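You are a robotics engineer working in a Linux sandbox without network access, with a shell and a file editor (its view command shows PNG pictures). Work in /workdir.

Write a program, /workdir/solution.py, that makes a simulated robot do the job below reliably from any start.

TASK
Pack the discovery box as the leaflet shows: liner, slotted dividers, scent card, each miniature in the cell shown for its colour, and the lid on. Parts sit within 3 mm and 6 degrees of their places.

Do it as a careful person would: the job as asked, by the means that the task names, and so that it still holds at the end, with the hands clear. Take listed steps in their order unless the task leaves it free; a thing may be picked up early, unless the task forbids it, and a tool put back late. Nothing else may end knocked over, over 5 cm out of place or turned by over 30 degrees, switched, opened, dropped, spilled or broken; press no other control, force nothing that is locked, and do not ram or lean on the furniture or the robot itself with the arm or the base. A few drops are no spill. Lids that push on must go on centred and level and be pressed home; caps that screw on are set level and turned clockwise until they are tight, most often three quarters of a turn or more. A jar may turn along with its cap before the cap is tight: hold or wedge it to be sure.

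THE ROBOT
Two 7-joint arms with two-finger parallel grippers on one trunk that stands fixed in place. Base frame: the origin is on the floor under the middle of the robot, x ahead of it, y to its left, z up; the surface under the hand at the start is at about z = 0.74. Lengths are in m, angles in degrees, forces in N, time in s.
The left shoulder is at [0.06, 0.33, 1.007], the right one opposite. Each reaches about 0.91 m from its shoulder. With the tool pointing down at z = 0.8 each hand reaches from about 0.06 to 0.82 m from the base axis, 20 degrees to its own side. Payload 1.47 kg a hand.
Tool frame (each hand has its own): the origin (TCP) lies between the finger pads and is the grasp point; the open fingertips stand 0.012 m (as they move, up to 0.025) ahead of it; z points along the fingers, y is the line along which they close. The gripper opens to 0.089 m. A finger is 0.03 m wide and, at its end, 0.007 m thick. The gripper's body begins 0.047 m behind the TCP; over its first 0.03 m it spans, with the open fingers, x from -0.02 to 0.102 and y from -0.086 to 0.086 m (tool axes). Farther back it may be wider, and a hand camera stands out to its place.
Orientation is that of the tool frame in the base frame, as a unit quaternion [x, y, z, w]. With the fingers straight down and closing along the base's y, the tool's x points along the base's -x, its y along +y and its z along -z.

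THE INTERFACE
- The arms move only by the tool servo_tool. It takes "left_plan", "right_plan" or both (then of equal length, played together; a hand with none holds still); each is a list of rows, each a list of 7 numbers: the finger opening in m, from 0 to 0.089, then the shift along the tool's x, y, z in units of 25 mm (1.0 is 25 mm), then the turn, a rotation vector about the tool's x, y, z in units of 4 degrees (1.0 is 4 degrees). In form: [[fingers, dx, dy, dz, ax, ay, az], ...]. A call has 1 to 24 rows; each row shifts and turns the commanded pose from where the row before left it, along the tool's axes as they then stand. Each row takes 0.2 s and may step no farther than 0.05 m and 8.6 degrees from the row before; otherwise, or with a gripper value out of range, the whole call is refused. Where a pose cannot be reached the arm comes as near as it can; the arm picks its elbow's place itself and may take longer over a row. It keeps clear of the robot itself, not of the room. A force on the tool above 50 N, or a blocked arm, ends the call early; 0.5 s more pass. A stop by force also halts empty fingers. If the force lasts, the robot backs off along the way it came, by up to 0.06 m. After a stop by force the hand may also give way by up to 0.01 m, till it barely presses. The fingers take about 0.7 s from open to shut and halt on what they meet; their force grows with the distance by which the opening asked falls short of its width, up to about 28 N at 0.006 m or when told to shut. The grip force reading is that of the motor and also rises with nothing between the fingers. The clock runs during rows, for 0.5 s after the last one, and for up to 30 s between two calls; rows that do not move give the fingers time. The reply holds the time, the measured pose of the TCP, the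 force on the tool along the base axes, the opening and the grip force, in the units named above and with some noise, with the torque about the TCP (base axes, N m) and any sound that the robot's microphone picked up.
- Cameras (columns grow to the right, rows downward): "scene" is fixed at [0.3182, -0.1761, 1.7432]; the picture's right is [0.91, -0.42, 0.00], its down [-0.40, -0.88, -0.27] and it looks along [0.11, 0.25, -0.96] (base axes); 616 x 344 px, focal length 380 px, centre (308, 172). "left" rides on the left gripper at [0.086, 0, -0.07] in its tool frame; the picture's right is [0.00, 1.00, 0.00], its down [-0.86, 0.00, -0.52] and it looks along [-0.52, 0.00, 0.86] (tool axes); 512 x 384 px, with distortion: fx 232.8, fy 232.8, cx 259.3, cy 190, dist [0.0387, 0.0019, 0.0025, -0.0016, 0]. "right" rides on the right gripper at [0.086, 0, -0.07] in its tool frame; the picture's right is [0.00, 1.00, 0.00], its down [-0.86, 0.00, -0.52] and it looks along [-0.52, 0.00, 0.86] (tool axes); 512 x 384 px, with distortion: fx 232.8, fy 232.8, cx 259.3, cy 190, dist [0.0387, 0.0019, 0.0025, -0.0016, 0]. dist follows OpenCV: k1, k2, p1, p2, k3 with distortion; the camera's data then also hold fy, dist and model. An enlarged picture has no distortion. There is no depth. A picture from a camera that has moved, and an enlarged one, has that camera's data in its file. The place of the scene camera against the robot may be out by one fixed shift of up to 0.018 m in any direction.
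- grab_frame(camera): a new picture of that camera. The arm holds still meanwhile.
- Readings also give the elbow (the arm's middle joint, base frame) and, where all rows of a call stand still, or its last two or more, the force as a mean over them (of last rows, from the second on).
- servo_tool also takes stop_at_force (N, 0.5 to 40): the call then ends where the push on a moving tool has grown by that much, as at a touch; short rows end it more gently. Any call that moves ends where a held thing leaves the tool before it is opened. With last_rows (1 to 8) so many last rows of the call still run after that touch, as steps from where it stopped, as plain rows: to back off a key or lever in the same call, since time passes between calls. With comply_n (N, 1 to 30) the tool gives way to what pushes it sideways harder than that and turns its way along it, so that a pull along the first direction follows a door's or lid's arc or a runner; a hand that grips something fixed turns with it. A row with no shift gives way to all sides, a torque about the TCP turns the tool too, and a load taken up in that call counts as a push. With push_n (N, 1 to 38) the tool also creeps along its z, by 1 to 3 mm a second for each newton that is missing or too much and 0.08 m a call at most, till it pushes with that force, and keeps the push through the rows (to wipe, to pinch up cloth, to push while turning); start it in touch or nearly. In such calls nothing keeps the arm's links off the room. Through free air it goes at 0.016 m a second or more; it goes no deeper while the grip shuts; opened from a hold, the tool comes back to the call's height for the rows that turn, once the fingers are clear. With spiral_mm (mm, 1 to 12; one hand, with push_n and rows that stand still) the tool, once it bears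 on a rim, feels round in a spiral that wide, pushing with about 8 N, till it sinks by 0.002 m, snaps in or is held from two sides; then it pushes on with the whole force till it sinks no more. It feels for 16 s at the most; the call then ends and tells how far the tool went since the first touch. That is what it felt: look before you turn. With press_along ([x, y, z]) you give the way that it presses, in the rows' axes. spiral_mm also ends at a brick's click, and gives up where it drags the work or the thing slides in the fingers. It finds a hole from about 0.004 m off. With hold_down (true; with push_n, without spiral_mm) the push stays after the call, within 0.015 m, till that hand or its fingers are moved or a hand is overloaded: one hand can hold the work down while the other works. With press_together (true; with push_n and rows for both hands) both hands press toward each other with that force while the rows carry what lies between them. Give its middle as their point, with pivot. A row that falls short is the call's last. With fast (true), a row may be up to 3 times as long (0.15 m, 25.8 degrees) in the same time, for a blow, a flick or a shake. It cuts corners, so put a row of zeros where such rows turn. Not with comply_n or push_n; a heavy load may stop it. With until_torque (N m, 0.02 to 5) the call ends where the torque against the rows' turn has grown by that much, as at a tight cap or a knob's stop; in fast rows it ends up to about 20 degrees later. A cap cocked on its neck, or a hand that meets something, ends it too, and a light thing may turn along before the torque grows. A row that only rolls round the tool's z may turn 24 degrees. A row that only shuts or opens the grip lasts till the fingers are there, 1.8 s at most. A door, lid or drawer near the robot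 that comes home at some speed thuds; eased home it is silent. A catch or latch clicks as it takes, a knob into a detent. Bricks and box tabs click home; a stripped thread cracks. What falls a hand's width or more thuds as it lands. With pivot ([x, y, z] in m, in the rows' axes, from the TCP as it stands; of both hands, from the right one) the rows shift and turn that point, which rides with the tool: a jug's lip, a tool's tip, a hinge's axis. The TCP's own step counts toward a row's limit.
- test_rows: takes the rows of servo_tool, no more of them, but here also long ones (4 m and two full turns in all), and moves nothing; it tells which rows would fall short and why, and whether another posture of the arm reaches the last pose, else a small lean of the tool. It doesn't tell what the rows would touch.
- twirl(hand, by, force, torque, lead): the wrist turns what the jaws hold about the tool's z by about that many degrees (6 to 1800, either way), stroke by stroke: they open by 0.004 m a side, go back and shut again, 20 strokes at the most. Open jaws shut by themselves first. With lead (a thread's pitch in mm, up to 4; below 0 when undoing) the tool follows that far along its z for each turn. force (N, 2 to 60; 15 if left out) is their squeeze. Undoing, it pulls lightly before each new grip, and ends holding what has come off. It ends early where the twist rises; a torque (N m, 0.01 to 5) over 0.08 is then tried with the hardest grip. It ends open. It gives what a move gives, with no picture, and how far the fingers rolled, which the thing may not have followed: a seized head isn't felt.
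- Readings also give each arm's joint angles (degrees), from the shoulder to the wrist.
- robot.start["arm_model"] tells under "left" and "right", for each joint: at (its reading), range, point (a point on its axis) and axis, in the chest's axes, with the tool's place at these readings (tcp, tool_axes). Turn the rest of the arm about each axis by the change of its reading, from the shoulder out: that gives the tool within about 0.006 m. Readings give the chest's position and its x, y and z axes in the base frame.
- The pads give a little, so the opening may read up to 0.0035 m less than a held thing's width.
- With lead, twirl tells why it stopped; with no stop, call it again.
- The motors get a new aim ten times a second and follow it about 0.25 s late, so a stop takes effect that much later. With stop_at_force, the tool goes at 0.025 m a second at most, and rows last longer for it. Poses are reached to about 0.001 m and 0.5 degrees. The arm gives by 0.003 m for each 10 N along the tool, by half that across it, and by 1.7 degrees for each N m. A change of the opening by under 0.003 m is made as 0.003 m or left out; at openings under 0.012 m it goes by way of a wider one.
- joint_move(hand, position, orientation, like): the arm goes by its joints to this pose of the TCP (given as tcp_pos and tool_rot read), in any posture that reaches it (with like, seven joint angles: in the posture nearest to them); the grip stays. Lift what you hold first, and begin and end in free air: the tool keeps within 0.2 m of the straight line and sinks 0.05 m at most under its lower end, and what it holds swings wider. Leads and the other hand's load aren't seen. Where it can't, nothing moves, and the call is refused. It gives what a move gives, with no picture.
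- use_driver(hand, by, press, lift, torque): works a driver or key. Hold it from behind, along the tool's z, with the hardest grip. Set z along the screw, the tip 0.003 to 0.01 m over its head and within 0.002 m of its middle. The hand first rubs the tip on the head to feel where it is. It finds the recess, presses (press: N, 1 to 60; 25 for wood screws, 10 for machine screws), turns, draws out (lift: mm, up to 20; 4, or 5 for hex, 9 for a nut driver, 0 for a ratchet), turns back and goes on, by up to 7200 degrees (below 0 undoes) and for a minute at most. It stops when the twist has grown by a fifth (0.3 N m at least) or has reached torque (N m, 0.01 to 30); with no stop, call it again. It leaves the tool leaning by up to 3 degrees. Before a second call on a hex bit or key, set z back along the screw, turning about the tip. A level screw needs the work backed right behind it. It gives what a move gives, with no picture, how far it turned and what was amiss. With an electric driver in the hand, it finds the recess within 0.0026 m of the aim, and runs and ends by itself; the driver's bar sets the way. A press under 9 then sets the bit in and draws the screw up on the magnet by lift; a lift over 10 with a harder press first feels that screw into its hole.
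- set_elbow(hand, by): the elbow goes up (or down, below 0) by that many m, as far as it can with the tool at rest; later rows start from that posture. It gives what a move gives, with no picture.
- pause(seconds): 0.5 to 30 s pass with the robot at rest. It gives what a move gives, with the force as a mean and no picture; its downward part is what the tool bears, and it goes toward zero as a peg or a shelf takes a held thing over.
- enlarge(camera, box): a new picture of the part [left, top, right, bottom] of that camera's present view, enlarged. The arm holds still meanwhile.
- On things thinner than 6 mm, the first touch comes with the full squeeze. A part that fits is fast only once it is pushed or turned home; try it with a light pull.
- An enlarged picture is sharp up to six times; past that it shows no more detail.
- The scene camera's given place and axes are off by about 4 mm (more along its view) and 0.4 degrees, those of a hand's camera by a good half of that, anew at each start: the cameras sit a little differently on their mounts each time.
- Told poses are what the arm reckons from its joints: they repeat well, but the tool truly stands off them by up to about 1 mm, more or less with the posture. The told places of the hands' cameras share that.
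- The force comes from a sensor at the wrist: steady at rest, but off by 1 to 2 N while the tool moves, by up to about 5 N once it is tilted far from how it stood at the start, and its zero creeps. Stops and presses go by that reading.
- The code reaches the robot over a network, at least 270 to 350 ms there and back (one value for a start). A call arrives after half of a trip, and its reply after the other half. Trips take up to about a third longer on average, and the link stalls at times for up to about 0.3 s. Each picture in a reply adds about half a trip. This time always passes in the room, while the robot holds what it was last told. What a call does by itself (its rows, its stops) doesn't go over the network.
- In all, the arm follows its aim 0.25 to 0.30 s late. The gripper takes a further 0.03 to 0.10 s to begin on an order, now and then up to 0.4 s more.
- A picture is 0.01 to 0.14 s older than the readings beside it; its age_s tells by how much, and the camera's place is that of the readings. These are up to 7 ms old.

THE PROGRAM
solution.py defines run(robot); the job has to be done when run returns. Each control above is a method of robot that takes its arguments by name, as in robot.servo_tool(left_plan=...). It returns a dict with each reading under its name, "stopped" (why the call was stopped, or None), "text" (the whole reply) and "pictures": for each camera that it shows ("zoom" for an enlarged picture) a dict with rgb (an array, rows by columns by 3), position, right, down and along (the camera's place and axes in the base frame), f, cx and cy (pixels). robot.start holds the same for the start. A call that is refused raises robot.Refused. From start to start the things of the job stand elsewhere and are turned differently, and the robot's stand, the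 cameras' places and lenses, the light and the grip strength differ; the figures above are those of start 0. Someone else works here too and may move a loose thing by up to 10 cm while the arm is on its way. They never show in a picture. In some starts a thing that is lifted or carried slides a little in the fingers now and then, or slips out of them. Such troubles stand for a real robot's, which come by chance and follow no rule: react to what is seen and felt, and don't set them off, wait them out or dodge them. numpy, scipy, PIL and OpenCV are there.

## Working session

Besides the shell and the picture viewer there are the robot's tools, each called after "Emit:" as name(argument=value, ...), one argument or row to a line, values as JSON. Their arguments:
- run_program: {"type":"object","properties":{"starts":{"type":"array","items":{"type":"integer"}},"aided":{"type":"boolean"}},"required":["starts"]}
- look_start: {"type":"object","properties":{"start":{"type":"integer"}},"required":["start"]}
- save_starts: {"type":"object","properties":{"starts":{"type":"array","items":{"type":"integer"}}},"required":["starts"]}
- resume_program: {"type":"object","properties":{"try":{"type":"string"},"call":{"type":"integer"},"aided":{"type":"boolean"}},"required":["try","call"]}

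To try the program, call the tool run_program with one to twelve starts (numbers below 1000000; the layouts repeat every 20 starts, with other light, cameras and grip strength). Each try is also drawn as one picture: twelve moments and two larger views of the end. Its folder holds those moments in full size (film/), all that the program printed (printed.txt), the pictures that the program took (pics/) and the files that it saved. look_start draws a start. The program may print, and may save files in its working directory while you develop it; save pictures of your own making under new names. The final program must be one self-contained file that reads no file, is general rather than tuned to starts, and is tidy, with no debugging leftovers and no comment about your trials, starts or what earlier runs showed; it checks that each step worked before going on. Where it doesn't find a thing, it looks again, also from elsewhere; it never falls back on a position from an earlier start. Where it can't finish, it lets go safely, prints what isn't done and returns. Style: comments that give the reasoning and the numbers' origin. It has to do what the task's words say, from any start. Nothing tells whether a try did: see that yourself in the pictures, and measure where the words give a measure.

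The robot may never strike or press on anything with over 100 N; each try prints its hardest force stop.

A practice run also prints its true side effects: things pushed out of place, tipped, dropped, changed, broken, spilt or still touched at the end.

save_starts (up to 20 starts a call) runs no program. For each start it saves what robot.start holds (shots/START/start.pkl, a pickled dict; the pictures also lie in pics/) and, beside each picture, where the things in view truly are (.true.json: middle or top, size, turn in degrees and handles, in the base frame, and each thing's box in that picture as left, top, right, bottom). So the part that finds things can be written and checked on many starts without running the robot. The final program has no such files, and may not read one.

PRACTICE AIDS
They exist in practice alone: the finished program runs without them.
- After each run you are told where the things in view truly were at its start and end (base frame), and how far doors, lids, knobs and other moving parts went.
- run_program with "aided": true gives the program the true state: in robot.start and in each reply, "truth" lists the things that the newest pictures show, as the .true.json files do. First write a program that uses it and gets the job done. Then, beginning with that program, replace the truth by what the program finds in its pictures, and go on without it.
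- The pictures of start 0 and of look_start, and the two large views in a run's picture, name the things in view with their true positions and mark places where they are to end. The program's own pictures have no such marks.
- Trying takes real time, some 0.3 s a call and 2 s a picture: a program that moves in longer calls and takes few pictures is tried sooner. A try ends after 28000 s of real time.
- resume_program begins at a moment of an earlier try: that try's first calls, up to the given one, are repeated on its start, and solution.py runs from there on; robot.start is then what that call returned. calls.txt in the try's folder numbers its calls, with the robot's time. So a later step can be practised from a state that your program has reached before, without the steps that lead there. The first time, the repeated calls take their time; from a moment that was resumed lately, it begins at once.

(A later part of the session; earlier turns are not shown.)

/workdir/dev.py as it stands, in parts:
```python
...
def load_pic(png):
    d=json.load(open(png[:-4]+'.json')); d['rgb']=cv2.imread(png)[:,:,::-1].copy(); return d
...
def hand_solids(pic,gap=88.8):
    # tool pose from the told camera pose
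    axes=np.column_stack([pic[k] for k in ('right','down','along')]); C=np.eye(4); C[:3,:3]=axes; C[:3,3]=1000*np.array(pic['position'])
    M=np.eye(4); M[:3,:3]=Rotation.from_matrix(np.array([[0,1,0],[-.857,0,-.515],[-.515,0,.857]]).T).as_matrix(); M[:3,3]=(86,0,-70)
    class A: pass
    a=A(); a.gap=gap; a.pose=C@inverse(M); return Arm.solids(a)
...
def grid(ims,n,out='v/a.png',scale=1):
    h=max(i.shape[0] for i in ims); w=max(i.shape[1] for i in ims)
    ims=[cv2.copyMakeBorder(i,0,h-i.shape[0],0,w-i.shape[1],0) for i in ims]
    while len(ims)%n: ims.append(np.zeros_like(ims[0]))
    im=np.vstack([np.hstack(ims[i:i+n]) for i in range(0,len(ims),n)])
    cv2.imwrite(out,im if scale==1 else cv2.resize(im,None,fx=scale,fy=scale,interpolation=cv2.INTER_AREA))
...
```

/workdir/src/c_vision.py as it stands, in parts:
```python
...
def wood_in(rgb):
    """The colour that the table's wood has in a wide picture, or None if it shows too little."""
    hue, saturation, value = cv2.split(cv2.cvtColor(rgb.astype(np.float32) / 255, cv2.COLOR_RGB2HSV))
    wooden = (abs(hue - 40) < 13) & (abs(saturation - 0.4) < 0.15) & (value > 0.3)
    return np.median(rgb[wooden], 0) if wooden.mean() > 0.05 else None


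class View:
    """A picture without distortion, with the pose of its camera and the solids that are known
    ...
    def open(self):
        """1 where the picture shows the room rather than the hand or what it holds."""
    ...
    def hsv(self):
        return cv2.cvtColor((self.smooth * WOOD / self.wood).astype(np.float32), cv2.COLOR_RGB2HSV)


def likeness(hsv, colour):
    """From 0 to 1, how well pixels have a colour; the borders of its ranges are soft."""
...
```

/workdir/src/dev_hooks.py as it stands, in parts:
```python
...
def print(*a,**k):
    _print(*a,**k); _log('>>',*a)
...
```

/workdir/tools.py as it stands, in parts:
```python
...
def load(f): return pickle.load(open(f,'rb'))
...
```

View /workdir/v/a.png

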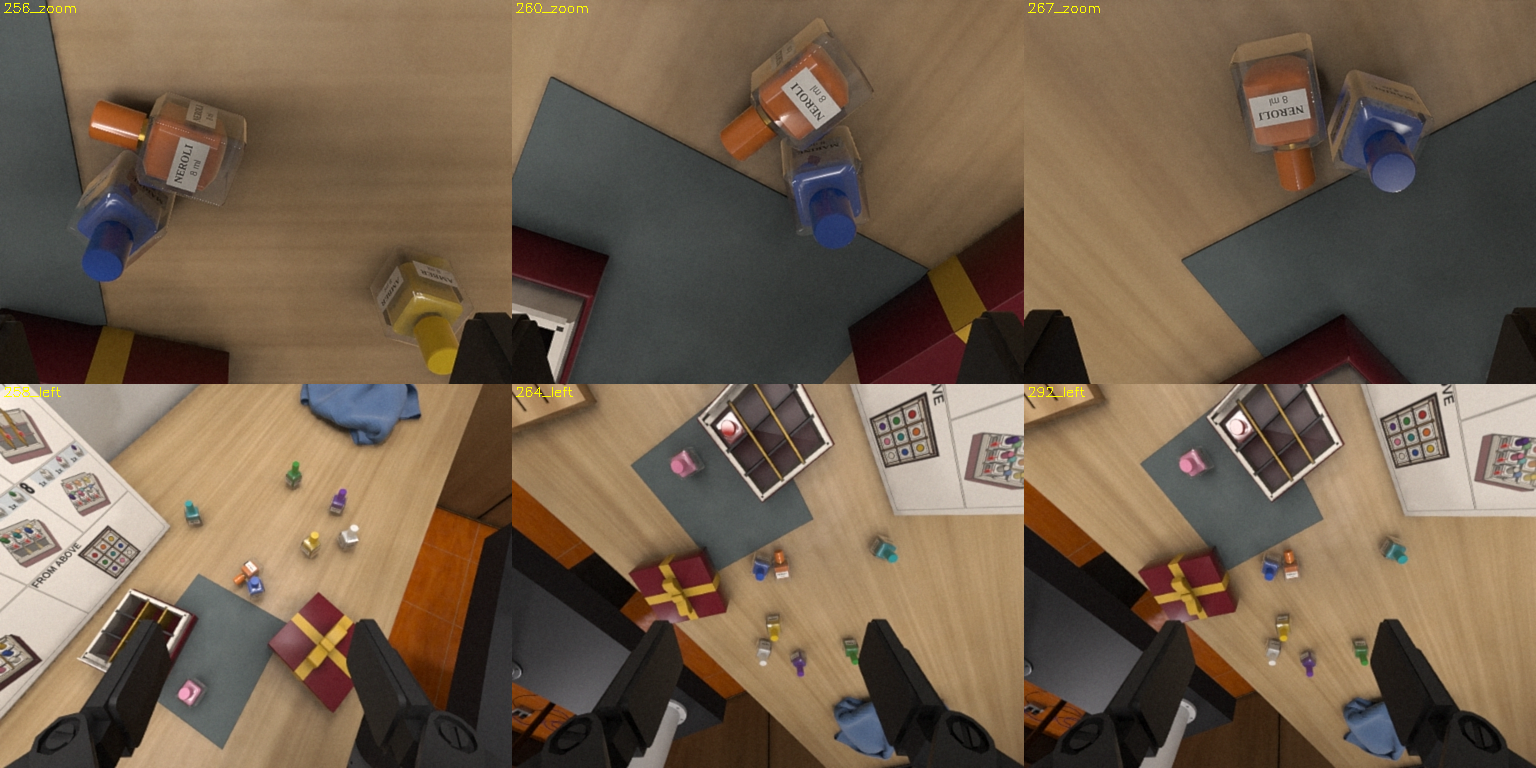

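```bash
cd /workdir && cat > t12.py <<'E'
from dev import *
R='runs/013_start120/pics/'
w=wood_in(load_pic(R+'258_left.png')['rgb'])
ims=[]
for c in('orange','blue'):
  for f in ['256_zoom','260_zoom','267_zoom']:
    p=load_pic(R+f+'.png'); v=View(p,solids=hand_solids(p),wood=w)
    m=likeness(v.hsv,c); ims.append((v.rgb[:,:,::-1]*(0.25+0.75*m[...,None])).astype(np.uint8))
grid(ims,3)
p=load_pic(R+'267_zoom.png'); v=View(p,wood=w)
for (x,y) in [(255,75),(255,130),(270,170),(100,100),(255,105)]: print(v.hsv[y,x])
E
python3 t12.py
```

```text
[22.032015   0.6305738  0.6269765]
[19.419037    0.5136041   0.73909646]
[20.899252    0.59074324  0.76021755]
[33.89924     0.35359502  0.7360733 ]
[32.216343    0.03483987  0.88173443]
```

View /workdir/v/a.png

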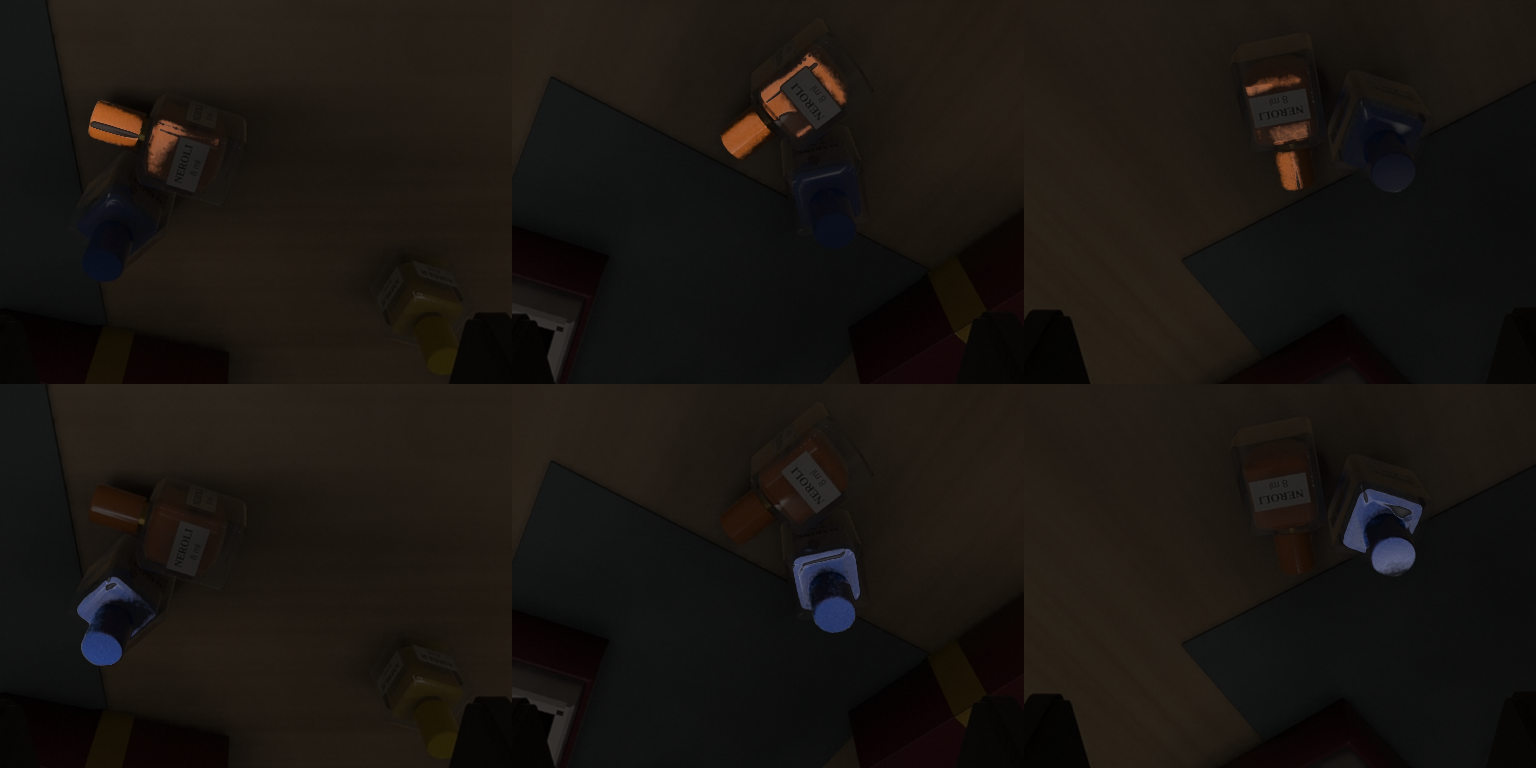

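```bash
cd /workdir && python3 - <<'E'
import pickle
s=pickle.load(open('shots/0/start.pkl','rb'))
m=s['arm_model']['left']
for k in m: print(k,m[k])
E
cat runs/012_start106/log.txt | tail -8 | cut -c1-200; grep -h "Trouble\|STOP\|SOUND" runs/013_start12[126]/log.txt | cut -c1-200; cat shots/0/pics/000_scene.true.json | head -c 900
```

```text
at [63.9, -24.49, -34.61, 115.48, -13.72, 85.05, -146.92]
range [[-175.0, 175.0], [-116.0, 118.0], [-175.0, 175.0], [-3.0, 181.0], [-175.0, 175.0], [-95.0, 178.0], [-175.0, 175.0]]
point [[0.06, 0.33, 0.0], [0.06, 0.33, 0.0], [0.0066, 0.4391, 0.2666], [0.0506, 0.4169, 0.2846], [0.3523, 0.2432, 0.331], [0.3523, 0.2432, 0.331], [0.4164, 0.2018, 0.2342]]
axis [[0.0, 0.0, -1.0], [0.898, 0.4399, 0.0], [0.1823, -0.3722, -0.91], [0.5118, 0.8262, -0.2354], [-0.8363, 0.5418, 0.0835], [0.5438, 0.8392, 0.0009], [-0.0029, 0.0008, 1.0]]
slides [False, False, False, False, False, False, False]
tcp [0.4168, 0.2017, 0.0844]
tool_axes [[-1.0, -0.0023, -0.0029], [-0.0023, 1.0, -0.0008], [0.0029, -0.0008, -1.0]]
   fit040 Miniature m=0.81 n=118 [601.0 -105.8 740.5 yaw 67.0 tilt 0.3] d=[0.06, -1.92, -0.08, 0.65, -0.02, 0.77] 0.56 0.45 0.47 0.47 0.72 0.63 0.81
pick right green miniature  c213 j=[-15, 38, 49, 92, -32, 64, 12] [606.3 -102.6 876.5 yaw -150.0 tilt 0.2]
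   feel r 835>809 short=0.0 err=[0.7, -0.3, -0.1] dF=[-0.2, 0.1, -0.2] gap=23.6 c215
   STOP c217 stopped in row 6 (right hand): the held thing left the tool; the commanded pose is now the measured one
   feel r 809>829 short=0.0 err=[0.5, 0.0, -0.0] dF=[-0.3, 0.1, 0.0] gap=0.0 c217
>> Trouble: the green miniature did not come free.
>> Not done: the green miniature did not come free
real 622s cpu 23s
{"time_s": 0.0, "things": [{"name": "discovery box", "centre": [0.648, 0.092, 0.757], "size": [0.117, 0.123, 0.03], "yaw": -172.0, "tilt": 2, "foot_top_z": [0.74, 0.774], "box": [340, 109, 401, 168]}, {"name": "grooved liner", "centre": [0.612, 0.28, 0.76], "size": [0.109, 0.115, 0.04], "yaw": -10.0, "tilt": 0, "foot_top_z": [0.74, 0.78], "box": [306, 62, 354, 112]}, {"name": "black divider", "centre": [0.363, 0.309, 0.77], "size": [0.102, 0.002, 0.036], "yaw": -104.0, "tilt": 0, "foot_top_z": [0.752, 0.788], "box": [242, 91, 249, 128]}, {"name": "yellow divider", "centre": [0.421, 0.294, 0.77], "size": [0.102, 0.002, 0.036], "yaw": -104.0, "tilt": 0, "foot_top_z": [0.752, 0.788], "box": [263, 87, 270, 125]}, {"name": "black divider", "centre": [0.392, 0.302, 0.77], "size": [0.102, 0.002, 0.036], "yaw": -104.0, "tilt": 0, "foot_top_z": [0.752, 0.788], "box": [252, 89, 259, 125]}, {"name"
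```

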